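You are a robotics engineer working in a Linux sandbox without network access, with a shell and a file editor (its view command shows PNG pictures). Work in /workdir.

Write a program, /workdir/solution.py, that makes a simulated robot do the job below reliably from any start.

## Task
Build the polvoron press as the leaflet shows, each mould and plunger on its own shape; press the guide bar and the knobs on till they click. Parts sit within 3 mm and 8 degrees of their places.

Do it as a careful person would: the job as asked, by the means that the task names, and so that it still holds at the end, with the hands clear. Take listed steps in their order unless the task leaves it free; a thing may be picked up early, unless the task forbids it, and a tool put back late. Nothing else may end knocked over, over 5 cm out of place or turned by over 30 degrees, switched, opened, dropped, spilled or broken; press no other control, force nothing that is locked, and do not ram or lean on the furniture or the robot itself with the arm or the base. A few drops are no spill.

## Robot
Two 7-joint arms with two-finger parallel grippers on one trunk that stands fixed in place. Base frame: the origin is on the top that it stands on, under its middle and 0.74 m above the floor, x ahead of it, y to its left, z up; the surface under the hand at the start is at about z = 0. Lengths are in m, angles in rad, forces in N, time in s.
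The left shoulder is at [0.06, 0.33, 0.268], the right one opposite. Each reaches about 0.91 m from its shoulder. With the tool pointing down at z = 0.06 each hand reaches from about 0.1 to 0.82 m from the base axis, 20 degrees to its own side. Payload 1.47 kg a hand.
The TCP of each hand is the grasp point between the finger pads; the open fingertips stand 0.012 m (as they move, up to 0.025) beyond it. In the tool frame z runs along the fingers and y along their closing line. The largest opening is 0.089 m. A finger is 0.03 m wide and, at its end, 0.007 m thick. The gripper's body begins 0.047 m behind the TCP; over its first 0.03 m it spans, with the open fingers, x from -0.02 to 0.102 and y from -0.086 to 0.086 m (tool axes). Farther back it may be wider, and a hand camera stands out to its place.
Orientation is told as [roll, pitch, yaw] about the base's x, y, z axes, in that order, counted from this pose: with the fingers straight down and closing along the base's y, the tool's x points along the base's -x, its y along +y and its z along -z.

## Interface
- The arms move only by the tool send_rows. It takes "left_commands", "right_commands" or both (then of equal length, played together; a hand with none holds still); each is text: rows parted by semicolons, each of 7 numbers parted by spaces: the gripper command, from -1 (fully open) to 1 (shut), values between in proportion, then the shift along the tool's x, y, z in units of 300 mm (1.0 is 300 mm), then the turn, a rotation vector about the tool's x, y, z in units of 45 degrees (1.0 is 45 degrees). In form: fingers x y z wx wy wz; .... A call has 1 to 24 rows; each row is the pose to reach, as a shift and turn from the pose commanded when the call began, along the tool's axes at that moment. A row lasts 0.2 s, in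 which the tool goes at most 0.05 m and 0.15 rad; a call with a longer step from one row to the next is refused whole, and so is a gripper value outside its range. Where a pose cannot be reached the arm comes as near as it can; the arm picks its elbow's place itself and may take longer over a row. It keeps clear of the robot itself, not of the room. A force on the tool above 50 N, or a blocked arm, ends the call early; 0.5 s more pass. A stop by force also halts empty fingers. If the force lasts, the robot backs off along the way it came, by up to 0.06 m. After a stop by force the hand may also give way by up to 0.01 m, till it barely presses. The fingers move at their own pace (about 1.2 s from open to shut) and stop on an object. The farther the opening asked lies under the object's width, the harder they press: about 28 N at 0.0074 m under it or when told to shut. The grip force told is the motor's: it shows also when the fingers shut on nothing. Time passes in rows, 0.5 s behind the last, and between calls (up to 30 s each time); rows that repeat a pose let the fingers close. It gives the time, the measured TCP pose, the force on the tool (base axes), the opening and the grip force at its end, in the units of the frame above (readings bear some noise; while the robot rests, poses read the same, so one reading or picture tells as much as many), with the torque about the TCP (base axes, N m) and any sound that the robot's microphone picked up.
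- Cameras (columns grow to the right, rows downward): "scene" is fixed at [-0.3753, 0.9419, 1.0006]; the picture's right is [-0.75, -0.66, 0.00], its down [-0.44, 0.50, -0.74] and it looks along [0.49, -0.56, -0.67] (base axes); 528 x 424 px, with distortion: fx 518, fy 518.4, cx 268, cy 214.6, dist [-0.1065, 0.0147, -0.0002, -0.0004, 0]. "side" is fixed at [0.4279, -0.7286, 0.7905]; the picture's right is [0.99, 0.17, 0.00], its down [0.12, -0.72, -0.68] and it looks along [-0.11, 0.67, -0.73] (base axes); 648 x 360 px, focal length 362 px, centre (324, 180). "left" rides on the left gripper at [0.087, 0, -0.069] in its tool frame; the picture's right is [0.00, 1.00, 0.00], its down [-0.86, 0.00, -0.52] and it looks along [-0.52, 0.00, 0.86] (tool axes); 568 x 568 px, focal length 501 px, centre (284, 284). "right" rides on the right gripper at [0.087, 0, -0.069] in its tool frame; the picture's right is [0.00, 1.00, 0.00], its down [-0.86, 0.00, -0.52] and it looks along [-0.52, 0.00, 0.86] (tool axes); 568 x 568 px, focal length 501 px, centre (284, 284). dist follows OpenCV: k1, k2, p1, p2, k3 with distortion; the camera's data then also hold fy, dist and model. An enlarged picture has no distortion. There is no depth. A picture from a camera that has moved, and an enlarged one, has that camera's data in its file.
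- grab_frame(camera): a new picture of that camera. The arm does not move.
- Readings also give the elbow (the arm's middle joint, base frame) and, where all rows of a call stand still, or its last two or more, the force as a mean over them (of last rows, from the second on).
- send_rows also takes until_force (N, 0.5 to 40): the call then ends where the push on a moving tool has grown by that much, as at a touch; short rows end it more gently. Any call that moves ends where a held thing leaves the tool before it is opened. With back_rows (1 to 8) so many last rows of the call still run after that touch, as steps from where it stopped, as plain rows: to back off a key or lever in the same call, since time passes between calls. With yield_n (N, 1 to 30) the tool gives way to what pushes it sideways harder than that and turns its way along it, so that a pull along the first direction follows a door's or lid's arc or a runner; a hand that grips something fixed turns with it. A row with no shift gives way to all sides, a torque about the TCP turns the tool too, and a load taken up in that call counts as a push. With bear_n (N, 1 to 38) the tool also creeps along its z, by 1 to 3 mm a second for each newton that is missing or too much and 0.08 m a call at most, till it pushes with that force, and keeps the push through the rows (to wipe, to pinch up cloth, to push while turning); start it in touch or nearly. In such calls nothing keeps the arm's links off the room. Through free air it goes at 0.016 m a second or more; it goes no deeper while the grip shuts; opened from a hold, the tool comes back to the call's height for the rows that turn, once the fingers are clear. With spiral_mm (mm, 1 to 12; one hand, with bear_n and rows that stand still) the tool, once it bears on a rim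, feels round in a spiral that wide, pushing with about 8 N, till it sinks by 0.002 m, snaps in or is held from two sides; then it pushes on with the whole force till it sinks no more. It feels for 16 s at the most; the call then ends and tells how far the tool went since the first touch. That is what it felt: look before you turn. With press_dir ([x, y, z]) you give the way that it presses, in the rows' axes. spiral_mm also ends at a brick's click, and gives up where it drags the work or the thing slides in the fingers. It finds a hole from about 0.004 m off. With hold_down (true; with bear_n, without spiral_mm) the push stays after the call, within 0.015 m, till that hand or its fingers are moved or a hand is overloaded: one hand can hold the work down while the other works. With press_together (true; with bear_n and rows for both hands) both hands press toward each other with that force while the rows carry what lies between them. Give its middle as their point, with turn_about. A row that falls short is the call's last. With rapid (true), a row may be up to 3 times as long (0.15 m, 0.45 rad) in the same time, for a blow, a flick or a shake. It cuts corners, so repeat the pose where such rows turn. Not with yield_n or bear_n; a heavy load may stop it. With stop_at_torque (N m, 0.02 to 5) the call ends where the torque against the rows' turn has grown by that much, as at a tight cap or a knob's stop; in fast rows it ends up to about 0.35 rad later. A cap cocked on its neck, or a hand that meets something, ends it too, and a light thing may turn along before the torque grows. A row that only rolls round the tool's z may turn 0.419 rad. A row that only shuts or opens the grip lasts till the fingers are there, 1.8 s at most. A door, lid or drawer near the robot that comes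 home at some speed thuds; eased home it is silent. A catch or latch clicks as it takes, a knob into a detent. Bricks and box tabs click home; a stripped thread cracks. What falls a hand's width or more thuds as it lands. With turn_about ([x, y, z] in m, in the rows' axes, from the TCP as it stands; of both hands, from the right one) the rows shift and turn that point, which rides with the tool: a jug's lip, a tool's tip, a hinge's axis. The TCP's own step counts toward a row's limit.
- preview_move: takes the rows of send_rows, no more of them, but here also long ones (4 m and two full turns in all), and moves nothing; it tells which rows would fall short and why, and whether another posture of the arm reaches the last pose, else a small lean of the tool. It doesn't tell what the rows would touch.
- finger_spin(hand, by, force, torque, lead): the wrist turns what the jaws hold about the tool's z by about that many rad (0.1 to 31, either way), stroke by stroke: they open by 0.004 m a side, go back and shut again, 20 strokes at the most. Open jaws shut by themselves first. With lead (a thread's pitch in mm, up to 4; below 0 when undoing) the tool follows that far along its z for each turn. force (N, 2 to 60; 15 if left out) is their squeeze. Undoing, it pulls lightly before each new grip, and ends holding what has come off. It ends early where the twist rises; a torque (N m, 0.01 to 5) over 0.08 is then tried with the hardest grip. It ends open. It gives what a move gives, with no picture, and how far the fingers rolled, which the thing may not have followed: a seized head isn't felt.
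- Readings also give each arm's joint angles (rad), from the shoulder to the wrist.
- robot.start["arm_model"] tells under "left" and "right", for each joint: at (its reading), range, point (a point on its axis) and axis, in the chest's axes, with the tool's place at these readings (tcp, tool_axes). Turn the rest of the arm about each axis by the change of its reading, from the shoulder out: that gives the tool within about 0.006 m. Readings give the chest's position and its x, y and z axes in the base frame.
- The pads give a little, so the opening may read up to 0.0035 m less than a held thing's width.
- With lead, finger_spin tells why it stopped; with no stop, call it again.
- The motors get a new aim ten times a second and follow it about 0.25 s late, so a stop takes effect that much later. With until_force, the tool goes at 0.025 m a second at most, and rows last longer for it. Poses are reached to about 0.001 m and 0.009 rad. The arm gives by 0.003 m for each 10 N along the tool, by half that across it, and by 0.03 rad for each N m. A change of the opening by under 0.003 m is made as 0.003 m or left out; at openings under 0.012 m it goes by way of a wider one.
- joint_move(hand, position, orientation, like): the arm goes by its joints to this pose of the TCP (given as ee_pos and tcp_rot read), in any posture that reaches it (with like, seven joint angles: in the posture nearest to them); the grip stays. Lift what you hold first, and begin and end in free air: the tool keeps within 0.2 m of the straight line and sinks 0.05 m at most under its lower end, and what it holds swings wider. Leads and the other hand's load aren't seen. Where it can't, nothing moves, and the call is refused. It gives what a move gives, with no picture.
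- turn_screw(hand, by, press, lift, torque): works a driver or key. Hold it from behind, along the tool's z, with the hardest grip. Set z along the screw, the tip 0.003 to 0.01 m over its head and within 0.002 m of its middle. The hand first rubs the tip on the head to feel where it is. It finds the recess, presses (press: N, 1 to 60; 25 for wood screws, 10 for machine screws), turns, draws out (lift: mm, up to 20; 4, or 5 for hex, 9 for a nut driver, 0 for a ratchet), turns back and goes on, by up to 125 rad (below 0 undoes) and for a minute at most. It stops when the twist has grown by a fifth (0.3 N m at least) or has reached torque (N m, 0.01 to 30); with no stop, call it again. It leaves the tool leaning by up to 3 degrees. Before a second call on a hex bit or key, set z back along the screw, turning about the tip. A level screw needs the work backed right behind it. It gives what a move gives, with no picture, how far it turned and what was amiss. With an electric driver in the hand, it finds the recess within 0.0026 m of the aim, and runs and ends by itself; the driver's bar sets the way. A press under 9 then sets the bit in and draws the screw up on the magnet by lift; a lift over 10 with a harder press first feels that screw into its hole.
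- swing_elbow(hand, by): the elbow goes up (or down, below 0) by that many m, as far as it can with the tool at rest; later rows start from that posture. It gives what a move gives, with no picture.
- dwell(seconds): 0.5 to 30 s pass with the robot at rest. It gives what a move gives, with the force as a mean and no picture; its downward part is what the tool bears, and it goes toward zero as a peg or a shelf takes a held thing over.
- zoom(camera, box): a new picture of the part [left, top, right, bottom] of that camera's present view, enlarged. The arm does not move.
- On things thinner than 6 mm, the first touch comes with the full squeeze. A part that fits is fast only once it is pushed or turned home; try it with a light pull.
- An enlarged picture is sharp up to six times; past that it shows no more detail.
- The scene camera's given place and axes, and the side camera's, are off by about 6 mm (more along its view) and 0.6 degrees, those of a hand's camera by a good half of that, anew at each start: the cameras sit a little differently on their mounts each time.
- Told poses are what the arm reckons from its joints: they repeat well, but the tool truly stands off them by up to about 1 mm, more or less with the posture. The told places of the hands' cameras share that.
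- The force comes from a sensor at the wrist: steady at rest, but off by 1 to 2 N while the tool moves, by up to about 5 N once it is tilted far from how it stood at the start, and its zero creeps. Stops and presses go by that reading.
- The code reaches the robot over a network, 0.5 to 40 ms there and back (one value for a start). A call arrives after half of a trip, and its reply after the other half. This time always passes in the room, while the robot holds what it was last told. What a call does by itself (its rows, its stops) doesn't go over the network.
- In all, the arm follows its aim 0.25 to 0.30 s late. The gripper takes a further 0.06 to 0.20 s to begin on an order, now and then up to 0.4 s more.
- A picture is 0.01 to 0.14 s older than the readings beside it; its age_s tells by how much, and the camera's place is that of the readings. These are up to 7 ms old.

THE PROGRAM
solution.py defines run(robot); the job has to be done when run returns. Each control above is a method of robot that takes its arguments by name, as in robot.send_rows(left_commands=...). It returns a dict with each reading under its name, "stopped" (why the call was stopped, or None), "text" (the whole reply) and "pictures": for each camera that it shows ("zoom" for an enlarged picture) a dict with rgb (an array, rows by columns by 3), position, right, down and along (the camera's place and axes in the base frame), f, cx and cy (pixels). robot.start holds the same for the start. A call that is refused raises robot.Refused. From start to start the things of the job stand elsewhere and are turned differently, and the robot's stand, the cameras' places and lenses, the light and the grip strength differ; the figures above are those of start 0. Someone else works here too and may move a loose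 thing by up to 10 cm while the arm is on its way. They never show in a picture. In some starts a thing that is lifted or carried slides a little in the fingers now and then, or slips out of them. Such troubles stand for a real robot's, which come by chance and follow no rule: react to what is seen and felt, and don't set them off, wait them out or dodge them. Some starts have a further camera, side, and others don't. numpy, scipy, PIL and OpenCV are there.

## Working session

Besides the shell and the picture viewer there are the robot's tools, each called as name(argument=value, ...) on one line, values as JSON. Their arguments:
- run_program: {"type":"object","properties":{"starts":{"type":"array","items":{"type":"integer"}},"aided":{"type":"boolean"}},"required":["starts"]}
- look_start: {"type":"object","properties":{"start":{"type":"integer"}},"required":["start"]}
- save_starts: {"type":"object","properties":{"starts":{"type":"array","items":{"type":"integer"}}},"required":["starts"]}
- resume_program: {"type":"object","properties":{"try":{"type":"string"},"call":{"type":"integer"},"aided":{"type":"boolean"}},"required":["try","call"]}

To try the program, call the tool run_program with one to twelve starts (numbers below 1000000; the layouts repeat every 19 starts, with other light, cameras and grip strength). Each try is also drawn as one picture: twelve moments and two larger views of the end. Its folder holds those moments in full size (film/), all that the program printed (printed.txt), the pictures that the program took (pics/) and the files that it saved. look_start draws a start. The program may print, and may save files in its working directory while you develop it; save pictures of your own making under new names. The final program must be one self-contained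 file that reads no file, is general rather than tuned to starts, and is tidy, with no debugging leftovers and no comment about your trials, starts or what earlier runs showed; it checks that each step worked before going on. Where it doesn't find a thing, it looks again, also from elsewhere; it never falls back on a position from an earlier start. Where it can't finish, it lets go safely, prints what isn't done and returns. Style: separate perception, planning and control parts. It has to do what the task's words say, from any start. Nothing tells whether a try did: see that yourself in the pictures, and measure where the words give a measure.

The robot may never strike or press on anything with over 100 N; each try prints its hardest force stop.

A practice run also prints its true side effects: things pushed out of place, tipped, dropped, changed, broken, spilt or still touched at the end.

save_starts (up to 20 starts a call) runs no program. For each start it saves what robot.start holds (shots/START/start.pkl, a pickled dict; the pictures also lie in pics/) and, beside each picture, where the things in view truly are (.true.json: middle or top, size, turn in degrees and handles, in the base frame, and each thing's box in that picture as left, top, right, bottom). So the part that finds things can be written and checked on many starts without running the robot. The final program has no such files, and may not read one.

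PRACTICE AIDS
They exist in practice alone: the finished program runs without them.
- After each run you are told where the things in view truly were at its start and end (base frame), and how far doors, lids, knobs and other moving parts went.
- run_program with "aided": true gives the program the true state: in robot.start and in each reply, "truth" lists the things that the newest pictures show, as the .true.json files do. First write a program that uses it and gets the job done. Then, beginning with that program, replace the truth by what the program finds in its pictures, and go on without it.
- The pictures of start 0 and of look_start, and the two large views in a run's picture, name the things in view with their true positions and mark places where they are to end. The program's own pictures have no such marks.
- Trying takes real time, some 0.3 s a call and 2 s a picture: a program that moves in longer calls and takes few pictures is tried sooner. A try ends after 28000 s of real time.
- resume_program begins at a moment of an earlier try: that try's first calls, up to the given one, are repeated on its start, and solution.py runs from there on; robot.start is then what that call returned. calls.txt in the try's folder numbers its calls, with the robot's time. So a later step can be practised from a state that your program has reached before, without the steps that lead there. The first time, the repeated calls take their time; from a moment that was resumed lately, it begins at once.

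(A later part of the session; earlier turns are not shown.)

View /workdir/view/a.png

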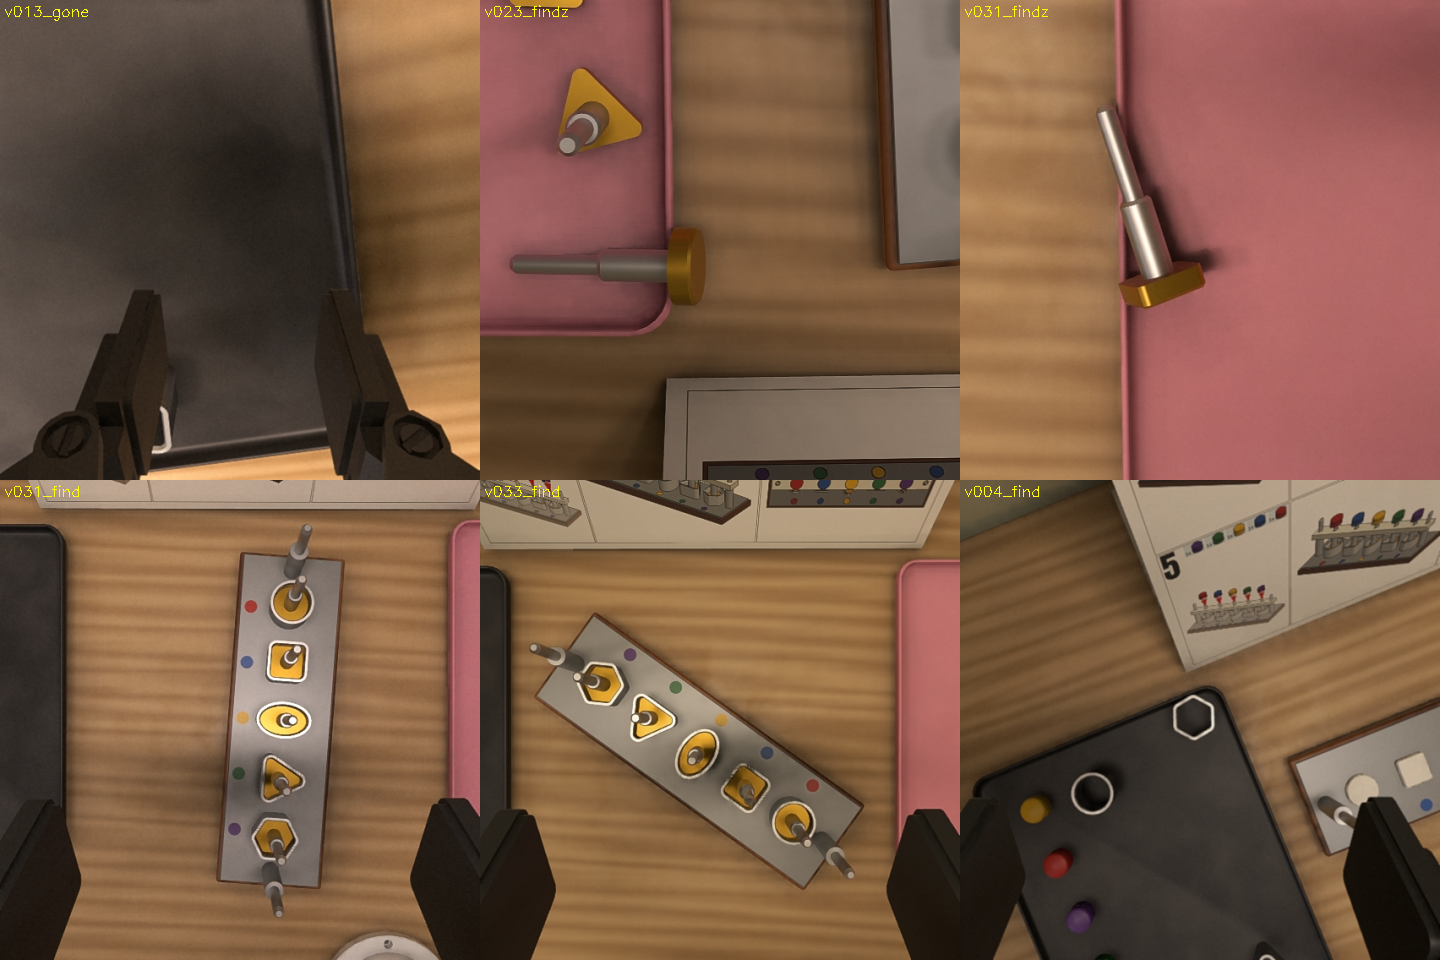

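```bash
cd /workdir; wc -l src/*.py; cat src/g_job.py
```

```text
   96 src/a_geometry.py
  119 src/b1_shapes.py
  120 src/b2_kit.py
   36 src/b3_hand.py
   84 src/c_kinematics.py
  213 src/d1_views.py
  133 src/d2_finding.py
  167 src/d3_scene.py
   92 src/e1_motion.py
  133 src/e2_transfer.py
  111 src/f1_arm.py
  390 src/g_job.py
 1694 total
class Setback(Exception):
    """A step did not work out; the part is looked for and tried again."""


class BedMoved(Setback):
    """The bed has to be looked for, too."""


PITCHES = (0, -0.2, 0.2, -0.35, 0.35, -0.5, -0.65)
SURVEY_SPOTS = (("right", 0.32, 0.3), ("left", 0.32, 0.3), ("left", 0.32, 0.0), ("right", 0.3, 0.52),
                ("left", 0.3, 0.52), ("left", 0.12, 0.14), ("right", 0.12, 0.14), ("left", 0.15, 0.55),
                ("right", 0.15, 0.55), ("left", 0.45, 0.2), ("right", 0.45, 0.2))
BED_SPOTS = (("right", 0.34, 0.0), ("left", 0.34, 0.1), ("right", 0.34, 0.15), *SURVEY_SPOTS)


class Arms:
    """Both arms. One works at a time, and the other keeps out of its way."""

    def __init__(self, robot, scene):
        self.scene, self.by_side = scene, {side: Arm(robot, side) for side in ("left", "right")}
        self.working = self.by_side["right"]

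    def reach_aside(self, arm):
        """How far to its own side a hand may go: not much beyond where things were seen to stand."""
        outward = np.sign(arm.kinematics.shoulder[1])
        return max([0.38] + [outward * place[1, 3] + 0.15 for _, place in self.scene.things()])

    def nearest(self, point):
        return min(self.by_side, key=lambda side: distance_to(self.by_side[side].kinematics.shoulder, [point]))

    def engage(self, side, busy):
        """Makes this arm the working one, and takes the other out of the way of the busy points."""
        self.working = self.by_side[side]
        other = next(arm for arm in self.by_side.values() if arm is not self.working)
        if distance_to(other.aim[:3, 3], [*busy, self.working.aim[:3, 3]]) < 0.42:
            parking = plan_parking(other.kinematics, busy, self.reach_aside(other))
            if difference(parking, other.aim)[0] > 0.03:
                other.travel(parking)
        return self.working

    def look_at(self, side, target, distance):
        arm = self.engage(side, [target])
        tool = plan_look(arm.kinematics, arm.posture, target, distance, self.reach_aside(arm))
        if tool is None or not arm.travel(tool):
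            return False
        arm.open_to(FULL_OPENING)
        return True

    def withdraw(self):
        for arm in self.by_side.values():
            if arm.aim[2, 3] < 0.25:
                arm.move(at_height(arm.aim, 0.25))


class Scout:
    """Takes the cameras to where they can find things."""

    def __init__(self, arms, scene):
        self.arms, self.scene = arms, scene

    def _tour(self, spots, seek):
        """Looks down at one spot after the other, till seek(look) tells that it has found what it wants."""
        return any(self.arms.look_at(side, np.array([x, y if side == "left" else -y, 0]), 0.45)
                   and seek(self.arms.working.look) for side, x, y in spots)

    def find_bed(self):
        return self._tour(BED_SPOTS, self.scene.seek_bed)

    def find_parts(self):
        """Surveys the table afresh."""
        for part in self.scene.loose():
            part.pose = None
        return self._tour(SURVEY_SPOTS, lambda look: not self.scene.survey(look))

    def find(self, part):
        """Looks for a part around where it was last, then everywhere."""
        last, part.pose = part.pose, None
        if last is not None and self.arms.look_at(self.arms.nearest(last[:3, 3]), last[:3, 3] * [1, 1, 0], 0.42):
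            snap('find', self.arms.working.look(), [], [])  # dev
            snap('findz', self.arms.working.look(last[:3, 3] * [1, 1, 0], 0.1), [], [])  # dev
            self.scene.survey(self.arms.working.look)
        if part.pose is None and not self._tour(SURVEY_SPOTS, lambda look: part not in self.scene.survey(look)):
            self.find_parts()
        return part.pose is not None

    def calibrate(self, side):
        """Finds how the hand's camera sits on its mount, by looking at the bed from four sides."""
        scene, views = self.scene, []
        arm = self.arms.engage(side, [carry(scene.bed, [x, 0, 0]) for x in (-0.1, 0.1)])
        middle = carry(scene.bed, UP * PLATE_Z)
        bearing = np.arctan2(*(middle - arm.kinematics.shoulder)[1::-1])
        for yaw, pitch in ((0.8, 0.1), (2.3, 0.45), (3.9, 0.0), (5.5, 0.3)):
            if arm.travel(viewing_pose(middle, 0.32, bearing + yaw, pitch)):
                views += [arm.look(carry(scene.bed, [x, -0.01, PLATE_Z]), 0.06) for x in (-0.085, 0.085)]
        if len(views) < 4:
            return False
        mount, bed, agreement = calibrate(scene.assembly(), at_height(scene.bed, 0), views)
        log('calibrated', side, len(views), round(agreement, 2), desc(bed), desc(inverse(CAMERA_MOUNT) @ mount))  # dev
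        if agreement > 0.6:
            arm.mount, scene.bed = mount, bed
        return agreement > 0.6


@dataclass
class Load:
    """A part in the fingers, and its pose in the tool's frame."""
    part: Part
    width: float
    hold: np.ndarray

    @property
    def grip(self):
        return Grip(inverse(self.hold), self.width, 0.0)

    def tool_for(self, place):
        return place @ inverse(self.hold)


class Fitter:
    """Takes one part to its seat. Each step checks its result and raises Setback if it failed."""

    def __init__(self, arms, scene):
        self.arms, self.scene, self.tried = arms, scene, []

    @property
    def arm(self):
        return self.arms.working

    def reach(self, part):
        return Reach(self.scene, part, {side: arm.kinematics for side, arm in self.arms.by_side.items()})

    def fit(self, part):
        transfer = self.approach(part)
        load = self.pick(part, transfer.grip)
        try:
            self.carry_to(load, transfer.place)
            seat = self.insert(load, transfer.place)
        except Setback:
            self.put_down(load)
            raise
        if part.kind.clicks:
            self.press()
        self.release(load)
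        if part.kind.clicks and not self.arm.clicked:
            self.press_from_above(part, seat)
        self.verify(part, seat)

    # Taking hold

    def choose(self, part):
        reach, failed = self.reach(part), [tool for tried, tool in self.tried if tried is part]
        for pitches in (PITCHES[:1], PITCHES):
            transfer = plan_transfer(reach, part, seats(self.scene, part), pitches, self.arm.side, failed)
            if transfer and transfer.cost < 2.5:
                break
        if not transfer:
            raise Setback("there is no way to take it")
        return transfer

    def confirm(self, part):
        if not self.scene.confirm(part, self.arm.look):
            snap('gone', self.arm.look(), [], [])  # dev
            raise Setback("it is not where it was")

    def approach(self, part):
        """Brings an open hand above the part, and gives the transfer that is to be made."""
        for _ in range(3):
            transfer, planned = self.choose(part), part.pose
            pick, place = part.pose @ transfer.grip.tool, transfer.place @ transfer.grip.tool
            log('plan', part.name, transfer.side, round(transfer.cost, 2), desc(part.pose), np.degrees(tool_yaw(pick)).round(), np.degrees(tool_yaw(place)).round(), 'pitch', round(np.pi - tilt_of(pick), 2))  # dev
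            arm = self.arms.engage(transfer.side, [pick[:3, 3], place[:3, 3]])
            if not arm.travel(at_height(pick, TRAVEL_Z)):
                self.tried.append((part, pick))
                continue
            arm.open_to(transfer.grip.width + PICK_ROOM)
            lookout = highest_view(pick, part.pose[:3, 3])
            if lookout[2, 3] < TRAVEL_Z:
                arm.move(lookout, 0.02)
            self.confirm(part)
            distance, angle = difference(planned, part.pose)
            if distance < 6 * MM and angle < 0.15:
                return transfer
        raise Setback("the hand did not get to it")

    def pick(self, part, grip):
        """Feels its way down beside the part, stays clear of whatever the fingertips touch there, and grips."""
        arm, opening = self.arm, grip.width + PICK_ROOM
        above = UP * (part.kind.height - part.kind.fingertip_z + 12 * MM)
        arm.move(shifted(part.pose @ grip.tool, above + UP * 10 * MM))
        self.confirm(part)
        tool = part.pose @ grip.tool
        self.tried.append((part, tool))
        arm.move(shifted(tool, above))
        spare = fingertip_reach(grip.width) - fingertip_reach(opening) + 1 * MM
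        if not arm.move(shifted(tool, -UP * (spare + 1.5 * MM)), 5 * MM, until_force=4):
            tool = at_height(tool, max(tool[2, 3], arm.aim[2, 3] + spare))
        log('  down', (tool - part.pose @ grip.tool)[:3, 3] * 1000, (arm.aim - tool)[:3, 3] * 1000, arm.reading('force'))  # dev
        if difference(tool, part.pose @ grip.tool)[0] < 8 * MM and arm.move(tool):
            arm.open_to(0)
            log('  grip', arm.opening, round(grip.width, 4), arm.reading('grasp_force'), arm.reading('force'))  # dev
            if abs(arm.opening - grip.width) < 1.5 * MM:
                return Load(part, grip.width, inverse(arm.aim) @ part.pose)
            arm.open_to(opening)
        arm.move(shifted(arm.aim, above))
        raise Setback("the fingers did not get it squarely")

    # Carrying

    def check_hold(self, load):
        if self.arm.reply["stopped"]:
            self.arm.rest(1.0)
        if self.arm.opening < 5 * MM:
            load.part.pose = self.arm.aim @ load.hold
            raise Setback("it slipped out of the fingers")

    def carry_to(self, load, place):
        arm = self.arm
        arm.move(carrying(load.part, arm.aim, load.hold))
        self.check_hold(load)
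        above = carrying(load.part, load.tool_for(place), load.hold)
        posture, _ = best_posture(arm.kinematics, above)
        wrist_turn = 0.0 if posture is None else posture[6] - arm.posture[6]
        arrived = arm.follow(route(arm.kinematics, arm.aim, above, wrist_turn))
        self.check_hold(load)
        if not arrived:
            log('  carry by joints', arm.posture, posture)  # dev
            arrived = arm.travel(shifted(above, UP * 0.05))
            self.check_hold(load)
        if not arrived:
            raise Setback("the hand did not get to its place")

    def measure_hold(self, load):
        """Sees how the part sits in the fingers; gives the picture."""
        part, arm = load.part, self.arm
        self.check_hold(load)
        view = arm.look(carry(arm.aim @ load.hold, UP * part.kind.outline_z / 2), 0.065 if part.kind is BAR else 0.04)
        fit = self.scene.fit_held(part, view, load.hold)
        log('    held', round(fit.score, 2), round(fit.support), desc(inverse(view.tool @ load.hold) @ fit.pose))  # dev
        snap('line', view, [(part.model, fit.pose)], [(self.scene.assembly(), self.scene.bed)])  # dev
        if fit.good(0.65):
            load.hold = inverse(view.tool) @ fit.pose
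        elif fit.good(0):
            raise Setback("it sits askew in the fingers")
        return view

    def easiest_place(self, load, places):
        placings = self.reach(load.part).placings(self.arm.side, load.grip, places, self.arm.posture)
        return min(placings, key=lambda placing: placing[0])[1] if placings else None

    def put_down(self, load):
        """Sets the part down on a free spot, if the fingers still hold it."""
        arm, part = self.arm, load.part
        if arm.opening > 5 * MM:
            place = self.easiest_place(load, resting_places(self.scene, self.reach(part), part))
            place = part.pose if place is None else place
            with contextlib.suppress(Setback):
                self.carry_to(load, place)
                self.measure_hold(load)
        if arm.opening > 5 * MM:
            arm.move(at_height(load.tool_for(place), arm.aim[2, 3]))
            arm.move(load.tool_for(shifted(place, -UP * 0.015)), 5 * MM, until_force=4)
            part.pose = arm.aim @ load.hold
            self.release(load)

    # Seating

    def measure_seat(self, load, seat, close):
        """Sees where the seat truly is."""
        scene, arm, part = self.scene, self.arm, load.part
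        blockers = [(part.model, arm.aim @ load.hold)]
        wide = arm.look()
        fit = scene.track_bed([wide, close], blockers)
        log('    bed', round(fit.score, 2), round(fit.support), desc(fit.pose))  # dev
        if fit.good(0) and not fit.good(0.45):
            snap('nobed', wide, [], [(scene.assembly(), scene.bed)])  # dev
            raise BedMoved("the bed is not where it was")
        seat = nearest_turn(part, scene.seat_of(part), seat)
        return shifted(seat, scene.stem_offset(part, arm.look, blockers)) if part.kind is KNOB else seat

    def line_up(self, load, seat):
        """Brings the part just above its seat, as the camera sees both; gives the seat."""
        arm, part = self.arm, load.part
        seat = self.measure_seat(load, seat, self.measure_hold(load))
        for _ in range(4):
            if self.easiest_place(load, [seat]) is None:
                seat = self.easiest_place(load, seats(self.scene, part))
                if seat is None:
                    raise Setback("the hand has no room at the seat, as it holds the part now")
                self.carry_to(load, seat)
                seat = self.measure_seat(load, seat, self.measure_hold(load))
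            near = shifted(seat, UP * (part.kind.entry + 5 * MM))
            tool = load.tool_for(near)
            clear = tool[2, 3] + (0.045 if part.kind is BAR else 0.018)
            high = max(clear, arm.aim[2, 3])
            arm.follow([at_height(arm.aim, high), at_height(tool, high), at_height(tool, clear)])
            self.check_hold(load)
            if not arm.move(tool, 5 * MM, until_force=6):
                self.check_hold(load)
                arm.move(shifted(arm.aim, UP * 8 * MM))
            close = self.measure_hold(load)
            if part.kind is not KNOB:
                seat = self.measure_seat(load, seat, close)
            distance, angle = difference(near, arm.aim @ load.hold)
            log('  line', desc(inverse(seat) @ arm.aim @ load.hold))  # dev
            if distance < 3 * MM and angle < 0.04:
                return seat
        raise Setback("it cannot be lined up with its seat")

    def insert(self, load, seat):
        arm, kind = self.arm, load.part.kind
        arm.clicked = False
        for _ in range(3):
            seat = self.line_up(load, seat)
            tool = load.tool_for(seat)
            depth = tool[2, 3] + (3.0 if kind.clicks else 1.8) * MM
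            arm.move(at_height(tool, max(arm.aim[2, 3], tool[2, 3] + kind.entry + 3 * MM)))
            arm.move(shifted(tool, -UP * 3 * MM), 4 * MM, until_force=8)
            self.check_hold(load)
            log('  insert', round((arm.measured()[2, 3] - tool[2, 3]) * 1000, 1), arm.reading('force'))  # dev
            if depth < arm.measured()[2, 3] < tool[2, 3] + kind.entry + 2 * MM:
                arm.bear_down(10, spiral_mm=3)
                arm.relax()
                self.check_hold(load)
                log('  spiral', round((arm.measured()[2, 3] - tool[2, 3]) * 1000, 1), arm.reading('force'))  # dev
            if arm.measured()[2, 3] <= depth:
                return seat
            arm.move(at_height(arm.aim, max(arm.aim[2, 3], tool[2, 3] + kind.entry) + 0.03), 0.012)
        raise Setback("it does not go onto its seat")

    def press(self):
        """Presses ever harder till the click comes, or till the fingers slide."""
        arm = self.arm
        floor = arm.measured()[2, 3] - 5 * MM
        for force in (14, 22, 30, 38):
            if not arm.clicked and arm.measured()[2, 3] > floor:
                arm.bear_down(force)
                log('  press', force, round((arm.measured()[2, 3] - floor) * 1000 - 5, 1), arm.reading('force'), arm.clicked)  # dev
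        arm.relax()

    def press_from_above(self, part, seat):
        """Presses on the part's top with the shut fingertips."""
        arm = self.arm
        arm.open_to(0)
        for x in (26 * MM, -26 * MM) if part.kind is BAR else (0, 0):
            top = tool_pose(carry(seat, [x, 0, part.kind.height]), tool_yaw(arm.aim)) @ pose(-UP * fingertip_reach(0))
            if not arm.clicked and arm.move(at_height(top, arm.aim[2, 3])):
                arm.move(shifted(top, -UP * 4 * MM), 4 * MM, until_force=6)
                self.press()
                arm.move(shifted(top, UP * 0.04))
        arm.open_to(FULL_OPENING / 2)

    def release(self, load):
        arm, kind = self.arm, load.part.kind
        arm.open_to(load.width + RELEASE_ROOM)
        arm.move(shifted(arm.aim, UP * (kind.height - kind.fingertip_z + 25 * MM)))

    def verify(self, part, seat):
        view = self.arm.look(carry(seat, UP * part.kind.height / 2), 0.06)
        fit = self.scene.seating(part, seat, view)
        log('  seated', round(fit.score, 2), round(fit.support), desc(inverse(seat) @ fit.pose), self.arm.clicked)  # dev
        snap('seated', view, [(part.model, fit.pose)], [])  # dev
        part.fitted = True


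def run(robot):
    scene = Scene()
    arms = Arms(robot, scene)
    scout, fitter = Scout(arms, scene), Fitter(arms, scene)
    scout.find_bed()
    for side in ("right", "left"):
        scout.calibrate(side)
    scout.find_parts()
    log('survey', [(p.name, desc(p.pose) if p.pose is not None else None) for p in scene.parts])  # dev
    for part in scene.parts:
        for _ in range(5):
            if part.pose is None and not scout.find(part):
                break
            try:
                fitter.fit(part)
                break
            except Setback as setback:
                log('SETBACK', part.name, setback)  # dev
                if isinstance(setback, BedMoved):
                    scout.find_bed()
                if not scout.find(part):
                    break
        if not part.fitted:
            print("Not done:", part.name)
            break
    arms.withdraw()
```

```bash
cd /workdir; cat src/a_geometry.py src/b1_shapes.py src/b2_kit.py src/b3_hand.py src/c_kinematics.py
```

```text
"""Builds the polvoron press: moulds, plungers, guide bar and knobs, in the leaflet's order."""
import colorsys
import contextlib
import functools
import itertools
from dataclasses import dataclass

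import cv2
import numpy as np
from scipy import ndimage
from scipy.spatial.transform import Rotation

# ======================================================================================
# Geometry. Poses are 4 x 4 matrices in the base frame; lengths are in m, angles in rad.
# ======================================================================================

MM = 1e-3
UP = np.array([0.0, 0.0, 1.0])
FINGERS_DOWN = np.diag([-1.0, 1.0, -1.0])


def unit(v):
    v = np.asarray(v, float)
    return v / (np.linalg.norm(v, axis=-1, keepdims=True) + 1e-12)


def wrap(angle, period=2 * np.pi):
    return (angle + period / 2) % period - period / 2


def spaced(low, high, spacing):
    return np.linspace(low, high, int(np.ceil((high - low) / spacing - 1e-6)) + 1)


def turn(rotvec):
    return Rotation.from_rotvec(rotvec).as_matrix()


def turn_vector(matrix):
    return Rotation.from_matrix(matrix).as_rotvec()


def pose(position=(0, 0, 0), rotation=None):
    result = np.eye(4)
    result[:3, 3] = position
    if rotation is not None:
        result[:3, :3] = rotation
    return result


def upright(x, y, z, yaw=0.0):
    return pose((x, y, z), turn(UP * yaw))


def inverse(a):
    return pose(-a[:3, :3].T @ a[:3, 3], a[:3, :3].T)


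def carry(a, points):
    """Points given in the frame of the pose a, told in the frame outside it."""
    return np.asarray(points, float) @ a[:3, :3].T + a[:3, 3]


def shifted(a, by):
    return pose(a[:3, 3] + by, a[:3, :3])


def at_height(a, z):
    return shifted(a, UP * (z - a[2, 3]))


def yaw_of(a):
    return np.arctan2(a[1, 0] - a[0, 1], a[0, 0] + a[1, 1])


def tilt_of(a):
    return np.arccos(np.clip(a[2, 2], -1, 1))


def difference(a, b):
    """Distance and angle between two poses."""
    return np.linalg.norm(a[:3, 3] - b[:3, 3]), np.linalg.norm(turn_vector(a[:3, :3].T @ b[:3, :3]))


def between(a, b, share):
    swing = turn_vector(a[:3, :3].T @ b[:3, :3])
    return pose(a[:3, 3] + share * (b[:3, 3] - a[:3, 3]), a[:3, :3] @ turn(share * swing))


def tool_pose(position, yaw, pitch=0.0):
    """The tool with its fingers down, pitched about its closing line and then turned by yaw."""
    return pose(position, turn(UP * yaw) @ turn([0, pitch, 0]) @ FINGERS_DOWN)


def tool_yaw(tool):
    return np.arctan2(-tool[0, 1], tool[1, 1])
@dataclass(frozen=True)
class Shape:
    """A convex outline: a regular polygon with round corners, a circle or an ellipse."""
    name: str
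    sides: int
    inradius: float
    corner: float = 0.0
    first_side: float = 0.0
    long_radius: float = 0.0

    @property
    def period(self):
        """The smallest turn that maps the outline onto itself; 0 for a circle."""
        return 2 * np.pi / self.sides if self.sides else (np.pi if self.long_radius else 0.0)

    def outline(self, grow=0.0, count=48):
        """Evenly spaced points on the outline moved outward by grow, with their normals."""
        angles = np.linspace(0, 2 * np.pi, 361) + self.first_side + 1e-4
        normals = np.c_[np.cos(angles), np.sin(angles)]
        if self.sides:
            facing = angles - wrap(angles - self.first_side - self.period / 2, self.period)
            radius = max(self.corner + grow, 0.0)
            core = (self.inradius + grow - radius) / np.cos(np.pi / self.sides)
            points = core * np.c_[np.cos(facing), np.sin(facing)] + radius * normals
        else:
            radii = np.array([self.inradius, self.long_radius or self.inradius])
            points = radii ** 2 * normals / np.linalg.norm(radii * normals, axis=1, keepdims=True) + grow * normals
        length = np.r_[0, np.cumsum(np.linalg.norm(np.diff(points, axis=0), axis=1))]
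        stations = (np.arange(count) + 0.5) * length[-1] / count
        points, normals = (np.c_[np.interp(stations, length, v[:, 0]), np.interp(stations, length, v[:, 1])]
                           for v in (points, normals))
        return points, unit(normals)


def circle(radius):
    return Shape("circle", 0, radius)


class Model:
    """A thing's form: sampled edges, upright columns, convex solids that hide them, and points on its skin."""

    def __init__(self):
        self.points, self.tangents, self.weights = np.zeros((0, 3)), np.zeros((0, 3)), np.zeros(0)
        self.columns, self.solids, self.skin = [], [], np.zeros((0, 3))

    def _add(self, points, tangents, weight):
        self.points = np.vstack([self.points, points])
        self.tangents = np.vstack([self.tangents, tangents])
        self.weights = np.r_[self.weights, np.ones(len(points)) * weight]
        return self

    def loop(self, shape, z, grow=0.0, at=(0, 0), count=48, weight=1.0):
        points, normals = shape.outline(grow, count)
        return self._add(np.c_[points + at, np.full(count, z)], np.cross(UP, np.c_[normals, np.zeros(count)]), weight)

    def line(self, start, end, count, weight=1.0):
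        start, end = np.array(start, float), np.array(end, float)
        points = start + np.outer((np.arange(count) + 0.5) / count, end - start)
        return self._add(points, np.tile(unit(end - start), (count, 1)), weight)

    def rectangle(self, half_x, half_y, z, spacing, weight=1.0):
        corners = [(half_x, half_y, z), (-half_x, half_y, z), (-half_x, -half_y, z), (half_x, -half_y, z)]
        for i, start in enumerate(corners):
            self.line(start, corners[(i + 1) % 4], int(2 * (half_y if i % 2 else half_x) / spacing) + 3, weight)
        return self

    def prism(self, shape, low, high, grow=0.0, at=(0, 0)):
        points, normals = shape.outline(grow, 24)
        faces = np.vstack([np.c_[normals, np.zeros(24)], UP, -UP])
        self.solids.append((faces, np.r_[((points + at) * normals).sum(1), high, -low]))
        ring = points[::2 if shape.inradius > 10 * MM else 4] + at
        self.skin = np.vstack([self.skin, *(np.c_[ring, np.full(len(ring), z)] for z in spaced(low, high, 13 * MM))])
        return self

    def box(self, low, high, spacing=13 * MM):
        self.solids.append((np.vstack([np.eye(3), -np.eye(3)]), np.r_[high, np.negative(low)]))
        grid = np.meshgrid(*(spaced(a, b, spacing) for a, b in zip(low, high)))
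        self.skin = np.vstack([self.skin, np.stack(grid, -1).reshape(-1, 3)])
        return self

    def include(self, other, place):
        """Adds another model that stands upright at a place in this one's frame."""
        rotation, shift = place[:3, :3], place[:3, 3]
        self._add(carry(place, other.points), other.tangents @ rotation.T, other.weights)
        self.columns += [(carry(place, ring), normals @ rotation.T, *rest) for ring, normals, *rest in other.columns]
        self.solids += [(faces @ rotation.T, offsets + faces @ rotation.T @ shift) for faces, offsets in other.solids]
        self.skin = np.vstack([self.skin, carry(place, other.skin)])
        return self

    def column(self, shape, low, high, grow=0.0, at=(0, 0), weight=1.0, domed=False):
        """A prism whose sides show as edges where the view grazes them; a domed top shows only its far rim."""
        points, normals = shape.outline(grow, 144)
        ring = np.c_[points + at, np.full(144, high)]
        self.columns.append((ring, np.c_[normals, np.zeros(144)], high - low, weight, domed))
        return self.prism(shape, low, high, grow, at)

    def edges(self, eye):
        """Points, tangents and weights of all edges, with the outlines of the columns as seen from eye."""
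        seen = Model()._add(self.points, self.tangents, self.weights)
        for ring, normals, length, weight, domed in self.columns:
            behind = ((eye - ring) * normals).sum(1) < 0
            if domed:
                seen._add(ring[::3][behind[::3]], np.cross(UP, normals[::3][behind[::3]]), weight)
            if np.linalg.norm((eye - ring.mean(0))[:2]) > 1.5 * np.linalg.norm(ring[0] - ring.mean(0)):
                for top in ring[behind != np.roll(behind, 1)]:
                    seen.line(top - UP * length, top, int(length / (3 * MM)) + 2, weight)
        return seen.points, seen.tangents, seen.weights

    def hides(self, points, eye, margin=-0.4 * MM):
        """Which points lie behind or inside one of the solids, each grown by margin."""
        hidden = np.zeros(len(points), bool)
        for faces, offsets in self.solids:
            room = offsets + margin - points @ faces.T
            rate = (eye - points) @ faces.T
            rate = np.where(np.abs(rate) < 1e-12, 1e-12, rate)
            enter = np.where(rate < 0, room / rate, 0).max(1, initial=0)
            leave = np.where(rate > 0, room / rate, 1).min(1, initial=1)
            hidden |= enter < leave
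        return hidden
PLATE_Z, BOSS_Z, SHOULDER_Z, POST_Z, POST_X = 20 * MM, 24.8 * MM, 68.6 * MM, 109 * MM, 140 * MM
MOULD_HEIGHT, MOULD_WALL = 24 * MM, 3.5 * MM
HEAD_HEIGHT, PLUNGER_HEIGHT, STEM_RADIUS = 9.4 * MM, 78.1 * MM, 4 * MM
COLLAR_Z, COLLAR_RADIUS = 38.8 * MM, 6.48 * MM
BAR_HALF_LENGTH, BAR_HALF_WIDTH, BAR_HEIGHT = 151 * MM, 13 * MM, 12 * MM
KNOB_RADIUS, KNOB_HEIGHT, KNOB_BORE_DEPTH = 11.85 * MM, 19 * MM, 9.5 * MM
DOT_Y, DOT_RADIUS = -36 * MM, 5.92 * MM


@dataclass(frozen=True)
class Station:
    """One of the five places along the bed: its raised shape and the colour of its dot and knob."""
    x: float
    shape: Shape
    colour: str


STATIONS = (
    Station(-104 * MM, Shape("round", 0, 15.6 * MM), "red"),
    Station(-52 * MM, Shape("square", 4, 14.06 * MM, 3.65 * MM), "blue"),
    Station(0.0, Shape("oval", 0, 12.6 * MM, long_radius=20.6 * MM), "yellow"),
    Station(52 * MM, Shape("triangular", 3, 11.6 * MM, 3.64 * MM, -np.pi / 2), "green"),
    Station(104 * MM, Shape("six-sided", 6, 15.07 * MM, 2.9 * MM), "purple"),
)


def bed_model():
    model = Model().rectangle(152 * MM, 45.7 * MM, PLATE_Z, 8 * MM, 0.2)
    model.box((-157 * MM, -50 * MM, 0), (157 * MM, 50 * MM, PLATE_Z - 0.5 * MM), 20 * MM)
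    for station in STATIONS:
        at, shape = (station.x, 0), station.shape
        model.loop(circle(DOT_RADIUS), PLATE_Z, at=(station.x, DOT_Y), count=20)
        model.loop(shape, BOSS_Z, -1.36 * MM, at, 36).loop(shape, PLATE_Z, 0, at, 36, 0.5)
        model.prism(shape, PLATE_Z, BOSS_Z - 1.4 * MM, 0, at)
    for at in ((-POST_X, 0), (POST_X, 0)):
        model.column(circle(8 * MM), PLATE_Z, SHOULDER_Z, at=at, weight=0.5)
        model.column(circle(4 * MM), SHOULDER_Z, POST_Z - 3.3 * MM, at=at, weight=0.5)
        model.loop(circle(8 * MM), SHOULDER_Z, at=at, count=16, weight=0.5)
    return model


def mould_model(shape):
    model = Model().loop(shape, MOULD_HEIGHT, MOULD_WALL).loop(shape, MOULD_HEIGHT, 1.3 * MM)
    return model.loop(shape, 0, MOULD_WALL, count=32, weight=0.4).column(shape, 0, MOULD_HEIGHT, MOULD_WALL, weight=0.7)


def plunger_model(shape):
    model = Model().loop(shape, HEAD_HEIGHT, -0.18 * MM, count=64).loop(shape, 1.3 * MM, -0.18 * MM, weight=0.3)
    model.prism(shape, 0, HEAD_HEIGHT, -0.18 * MM)
    collar, stem = circle(COLLAR_RADIUS), circle(STEM_RADIUS)
    model.column(collar, HEAD_HEIGHT, COLLAR_Z, weight=0.7).column(stem, 41 * MM, 75.8 * MM, weight=0.7)
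    model.loop(collar, HEAD_HEIGHT, count=16, weight=0.3).loop(collar, COLLAR_Z, count=16, weight=0.3)
    return model.loop(stem, 75.8 * MM, count=12, weight=0.5).loop(circle(2.53 * MM), PLUNGER_HEIGHT, count=12, weight=0.7)


def stem_top_model():
    stem = circle(STEM_RADIUS)
    model = Model().column(stem, 60 * MM, 75.8 * MM).loop(stem, 75.8 * MM, count=16, weight=0.5)
    return model.loop(circle(2.53 * MM), PLUNGER_HEIGHT, count=20)


def bar_model():
    model = Model().rectangle(BAR_HALF_LENGTH, BAR_HALF_WIDTH, BAR_HEIGHT, 5 * MM)
    model.rectangle(BAR_HALF_LENGTH, BAR_HALF_WIDTH, 0, 10 * MM, 0.2)
    for x, radius in [(s.x, 5.05 * MM) for s in STATIONS] + [(-POST_X, 4.55 * MM), (POST_X, 4.55 * MM)]:
        model.loop(circle(radius), BAR_HEIGHT, at=(x, 0), count=20)
    return model.box((-BAR_HALF_LENGTH, -BAR_HALF_WIDTH, 0), (BAR_HALF_LENGTH, BAR_HALF_WIDTH, BAR_HEIGHT))


def knob_model():
    side = circle(KNOB_RADIUS)
    return Model().column(side, 0, 16 * MM, domed=True).loop(side, 0).loop(side, 9.0 * MM, count=24, weight=0.3)


@dataclass(frozen=True)
class Kind:
    """What the parts of one kind share. Heights count from a part's underside."""
    name: str
    outline_z: float        # where the outline that shows best from above lies
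    outline_grows: tuple    # how far that outline stands out from the part's shape
    height: float
    fingertip_z: float      # how far down the fingertips reach when they grip it
    entry: float            # how far above its seat it first meets what takes it
    clicks: bool = False


MOULD = Kind("mould", MOULD_HEIGHT, (MOULD_WALL, 1.0 * MM), MOULD_HEIGHT, 8 * MM, BOSS_Z - PLATE_Z)
PLUNGER = Kind("plunger", HEAD_HEIGHT, (-0.18 * MM,), PLUNGER_HEIGHT, 24 * MM, PLATE_Z + MOULD_HEIGHT - BOSS_Z)
BAR = Kind("bar", BAR_HEIGHT, (0.0,), BAR_HEIGHT, -4 * MM, POST_Z - SHOULDER_Z, True)
KNOB = Kind("knob", 16 * MM, (0.0,), KNOB_HEIGHT, 3.5 * MM, KNOB_BORE_DEPTH, True)


@dataclass(eq=False)
class Part:
    """A part, its seat in the bed's frame, and where it was last seen (None while it is missing)."""
    name: str
    kind: Kind
    model: Model
    shape: Shape
    seat: np.ndarray
    colour: str = ""
    pose: np.ndarray = None
    fitted: bool = False

    @property
    def period(self):
        return np.pi if self.kind is BAR else self.shape.period


def kit():
    """All parts in the leaflet's order. The oval and the six-sided one lead, while the fingers have room beside them."""
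    stations = [STATIONS[i] for i in (2, 4, 0, 3, 1)]
    moulds = [Part(f"{s.shape.name} mould", MOULD, mould_model(s.shape), s.shape, upright(s.x, 0, PLATE_Z))
              for s in stations]
    plungers = [Part(f"{s.shape.name} plunger", PLUNGER, plunger_model(s.shape), s.shape, upright(s.x, 0, BOSS_Z))
                for s in stations]
    bar = Part("guide bar", BAR, bar_model(), circle(5.05 * MM), upright(0, 0, SHOULDER_Z))
    knobs = [Part(f"{s.colour} knob", KNOB, knob_model(), circle(KNOB_RADIUS),
                  upright(s.x, 0, BOSS_Z + PLUNGER_HEIGHT - KNOB_BORE_DEPTH), s.colour) for s in stations]
    return [*moulds, *plungers, bar, *knobs]
FULL_OPENING, PAD_HALF_WIDTH = 88.7 * MM, 15 * MM
CAMERA_TILT = np.arcsin(0.517)
CAMERA_MOUNT = pose((87 * MM, 0, -69.4 * MM), turn([0, -CAMERA_TILT, 0]) @ turn(UP * np.pi / 2))


def fingertip_reach(opening):
    """How far the fingertips stand beyond the TCP; they swing forward as they close."""
    sideways = 35 * MM - (FULL_OPENING - opening) / 2
    return np.sqrt((54.7 * MM) ** 2 - sideways ** 2) - 30 * MM


def hand_boxes(opening):
    """The hand as boxes (low corner, high corner) in the tool's frame: pads, their backs, knuckles, then the rest."""
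    gap, tip = opening / 2 / MM, fingertip_reach(opening) / MM
    finger = np.array([[(-15, gap, tip - 40), (15, gap + 7, tip)],
                       [(-9, gap, tip - 45), (9, gap + 13, tip - 9)],
                       [(-14, gap, tip - 56), (14, gap + 26, tip - 42)]])
    links = 53 + 0.84 * gap
    body = [[(-14, -links, -85), (14, links, tip - 54)],
            [(-21, -52, -65), (31, 52, -47)],
            [(-27, -54, -90), (34, 54, -62)],
            [(-58, -54, -150), (40, 54, -82)],
            [(-42, -42, -260), (42, 42, -150)],
            [(74, -14, -100), (112, 14, -64)],
            [(40, -7, -128), (90, 7, -86)]]
    fingers = np.stack([finger, np.sort(finger * [1, -1, 1], axis=1)], 1).reshape(-1, 2, 3)
    return np.vstack([fingers, body]) * MM


@functools.lru_cache(maxsize=64)
def finger_model(opening):
    """The two fingers as solids in the tool's frame."""
    model = Model()
    for low, high in hand_boxes(opening)[:6]:
        model.box(low, high)
    return model
class Kinematics:
    """The postures of one arm that reach a tool pose, listed by the angle of the last joint."""

    def __init__(self, model, chest_position):
        self.rest = np.array(model["at"])
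        self.limits = np.array(model["range"])
        self.axes = unit(model["axis"])
        self.points = np.array(model["point"]) + chest_position
        self.tool = pose(np.array(model["tcp"]) + chest_position, np.array(model["tool_axes"]).T)
        self.shoulder = self.points[1]

    def _turns(self, joint, angles):
        return turn(np.multiply.outer(angles, self.axes[joint]))

    @staticmethod
    def _angle(axis, start, end):
        """The turn about axis that takes start toward end."""
        along = (start * axis).sum(-1) * (end * axis).sum(-1)
        return np.arctan2((np.cross(start, end) * axis).sum(-1), (start * end).sum(-1) - along)

    @staticmethod
    def _cone_meeting(a, cos_a, b, cos_b, side):
        """The unit vector with the given cosines to a and b, on one side of their plane."""
        ab = (a * b).sum(-1)
        rest = np.maximum(1 - ab ** 2, 1e-9)
        ka, kb = (cos_a - ab * cos_b) / rest, (cos_b - ab * cos_a) / rest
        out = (1 - ka * cos_a - kb * cos_b) / rest
        out = np.sqrt(np.where(out < -0.01, np.nan, np.maximum(out, 0)))
        return ka[..., None] * a + kb[..., None] * b + (side * out)[..., None] * np.cross(a, b)

    def solve(self, tool, last_angles):
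        """All postures within the joints' ranges, one in each row."""
        last, bend_side, shoulder_side = (g.ravel() for g in np.meshgrid(last_angles, [1, -1], [1, -1]))
        a, point, apply = self.axes, self.points, lambda m, v: np.einsum("...ij,...j->...i", m, v)
        moved = tool @ inverse(self.tool)
        undo = self._turns(6, self.rest[6] - last)
        wrist = carry(moved, point[6] + undo @ (point[5] - point[6])) - self.shoulder
        hand = moved[:3, :3] @ undo

        upper, fore = self.shoulder - point[3], point[5] - point[3]
        cosine = (upper @ upper + fore @ fore - (wrist ** 2).sum(-1)) / (
            2 * np.linalg.norm(upper) * np.linalg.norm(fore))
        now = self._angle(a[3], fore, upper)
        elbow = now - np.sign(now) * np.arccos(np.clip(cosine, -1, 1))
        bend = self._turns(3, elbow)
        reach, forearm = unit(bend @ fore - upper), bend @ a[4]
        with np.errstate(invalid="ignore"):
            goal = self._cone_meeting(unit(wrist), (reach * forearm).sum(-1), hand @ a[5], 0 * last, bend_side)
            valid = (np.abs(cosine) < 1) & np.isfinite(goal[:, 0])
            goal = np.where(valid[:, None], goal, forearm)

        def triad(u, v):
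            n = unit(np.cross(u, v))
            return np.stack([u, n, np.cross(u, n)], -1)

        ball = triad(unit(wrist), goal) @ triad(reach, forearm).swapaxes(1, 2)
        pointing = ball @ a[2]
        middle = self._cone_meeting(a[0] + 0 * pointing, pointing @ a[0], a[1], a[2] @ a[1] + 0 * last, shoulder_side)
        middle = np.nan_to_num(middle)
        first, second = self._angle(a[0], middle, pointing), self._angle(a[1], a[2], middle)
        left = (self._turns(0, first) @ self._turns(1, second)).swapaxes(1, 2) @ ball
        third = self._angle(a[2], a[3], left @ a[3])
        left = (ball @ bend).swapaxes(1, 2) @ hand
        fifth = self._angle(a[4], a[5], left @ a[5])
        sixth = self._angle(a[5], a[4], apply(self._turns(4, -fifth) @ left, a[4]))
        q = self.rest + np.stack([first, second, third, elbow, fifth, sixth, last - self.rest[6]], -1)
        centre = self.limits.mean(1)
        q = centre + wrap(q - centre)
        return q[valid & (q > self.limits[:, 0]).all(1) & (q < self.limits[:, 1]).all(1)]

    def forward(self, postures):
        """For each posture: the points of its seven joints, and the tool's pose."""
        postures = np.atleast_2d(postures)
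        rotation = np.tile(np.eye(3), (len(postures), 1, 1))
        shift = np.zeros((len(postures), 3))
        joints = []
        for j, point in enumerate(self.points):
            joints.append(rotation @ point + shift)
            rotation = rotation @ self._turns(j, postures[:, j] - self.rest[j])
            shift = joints[-1] - rotation @ point
        tools = np.tile(np.eye(4), (len(postures), 1, 1))
        tools[:, :3, :3] = rotation @ self.tool[:3, :3]
        tools[:, :3, 3] = rotation @ self.tool[:3, 3] + shift
        return np.stack(joints, 1), tools
```

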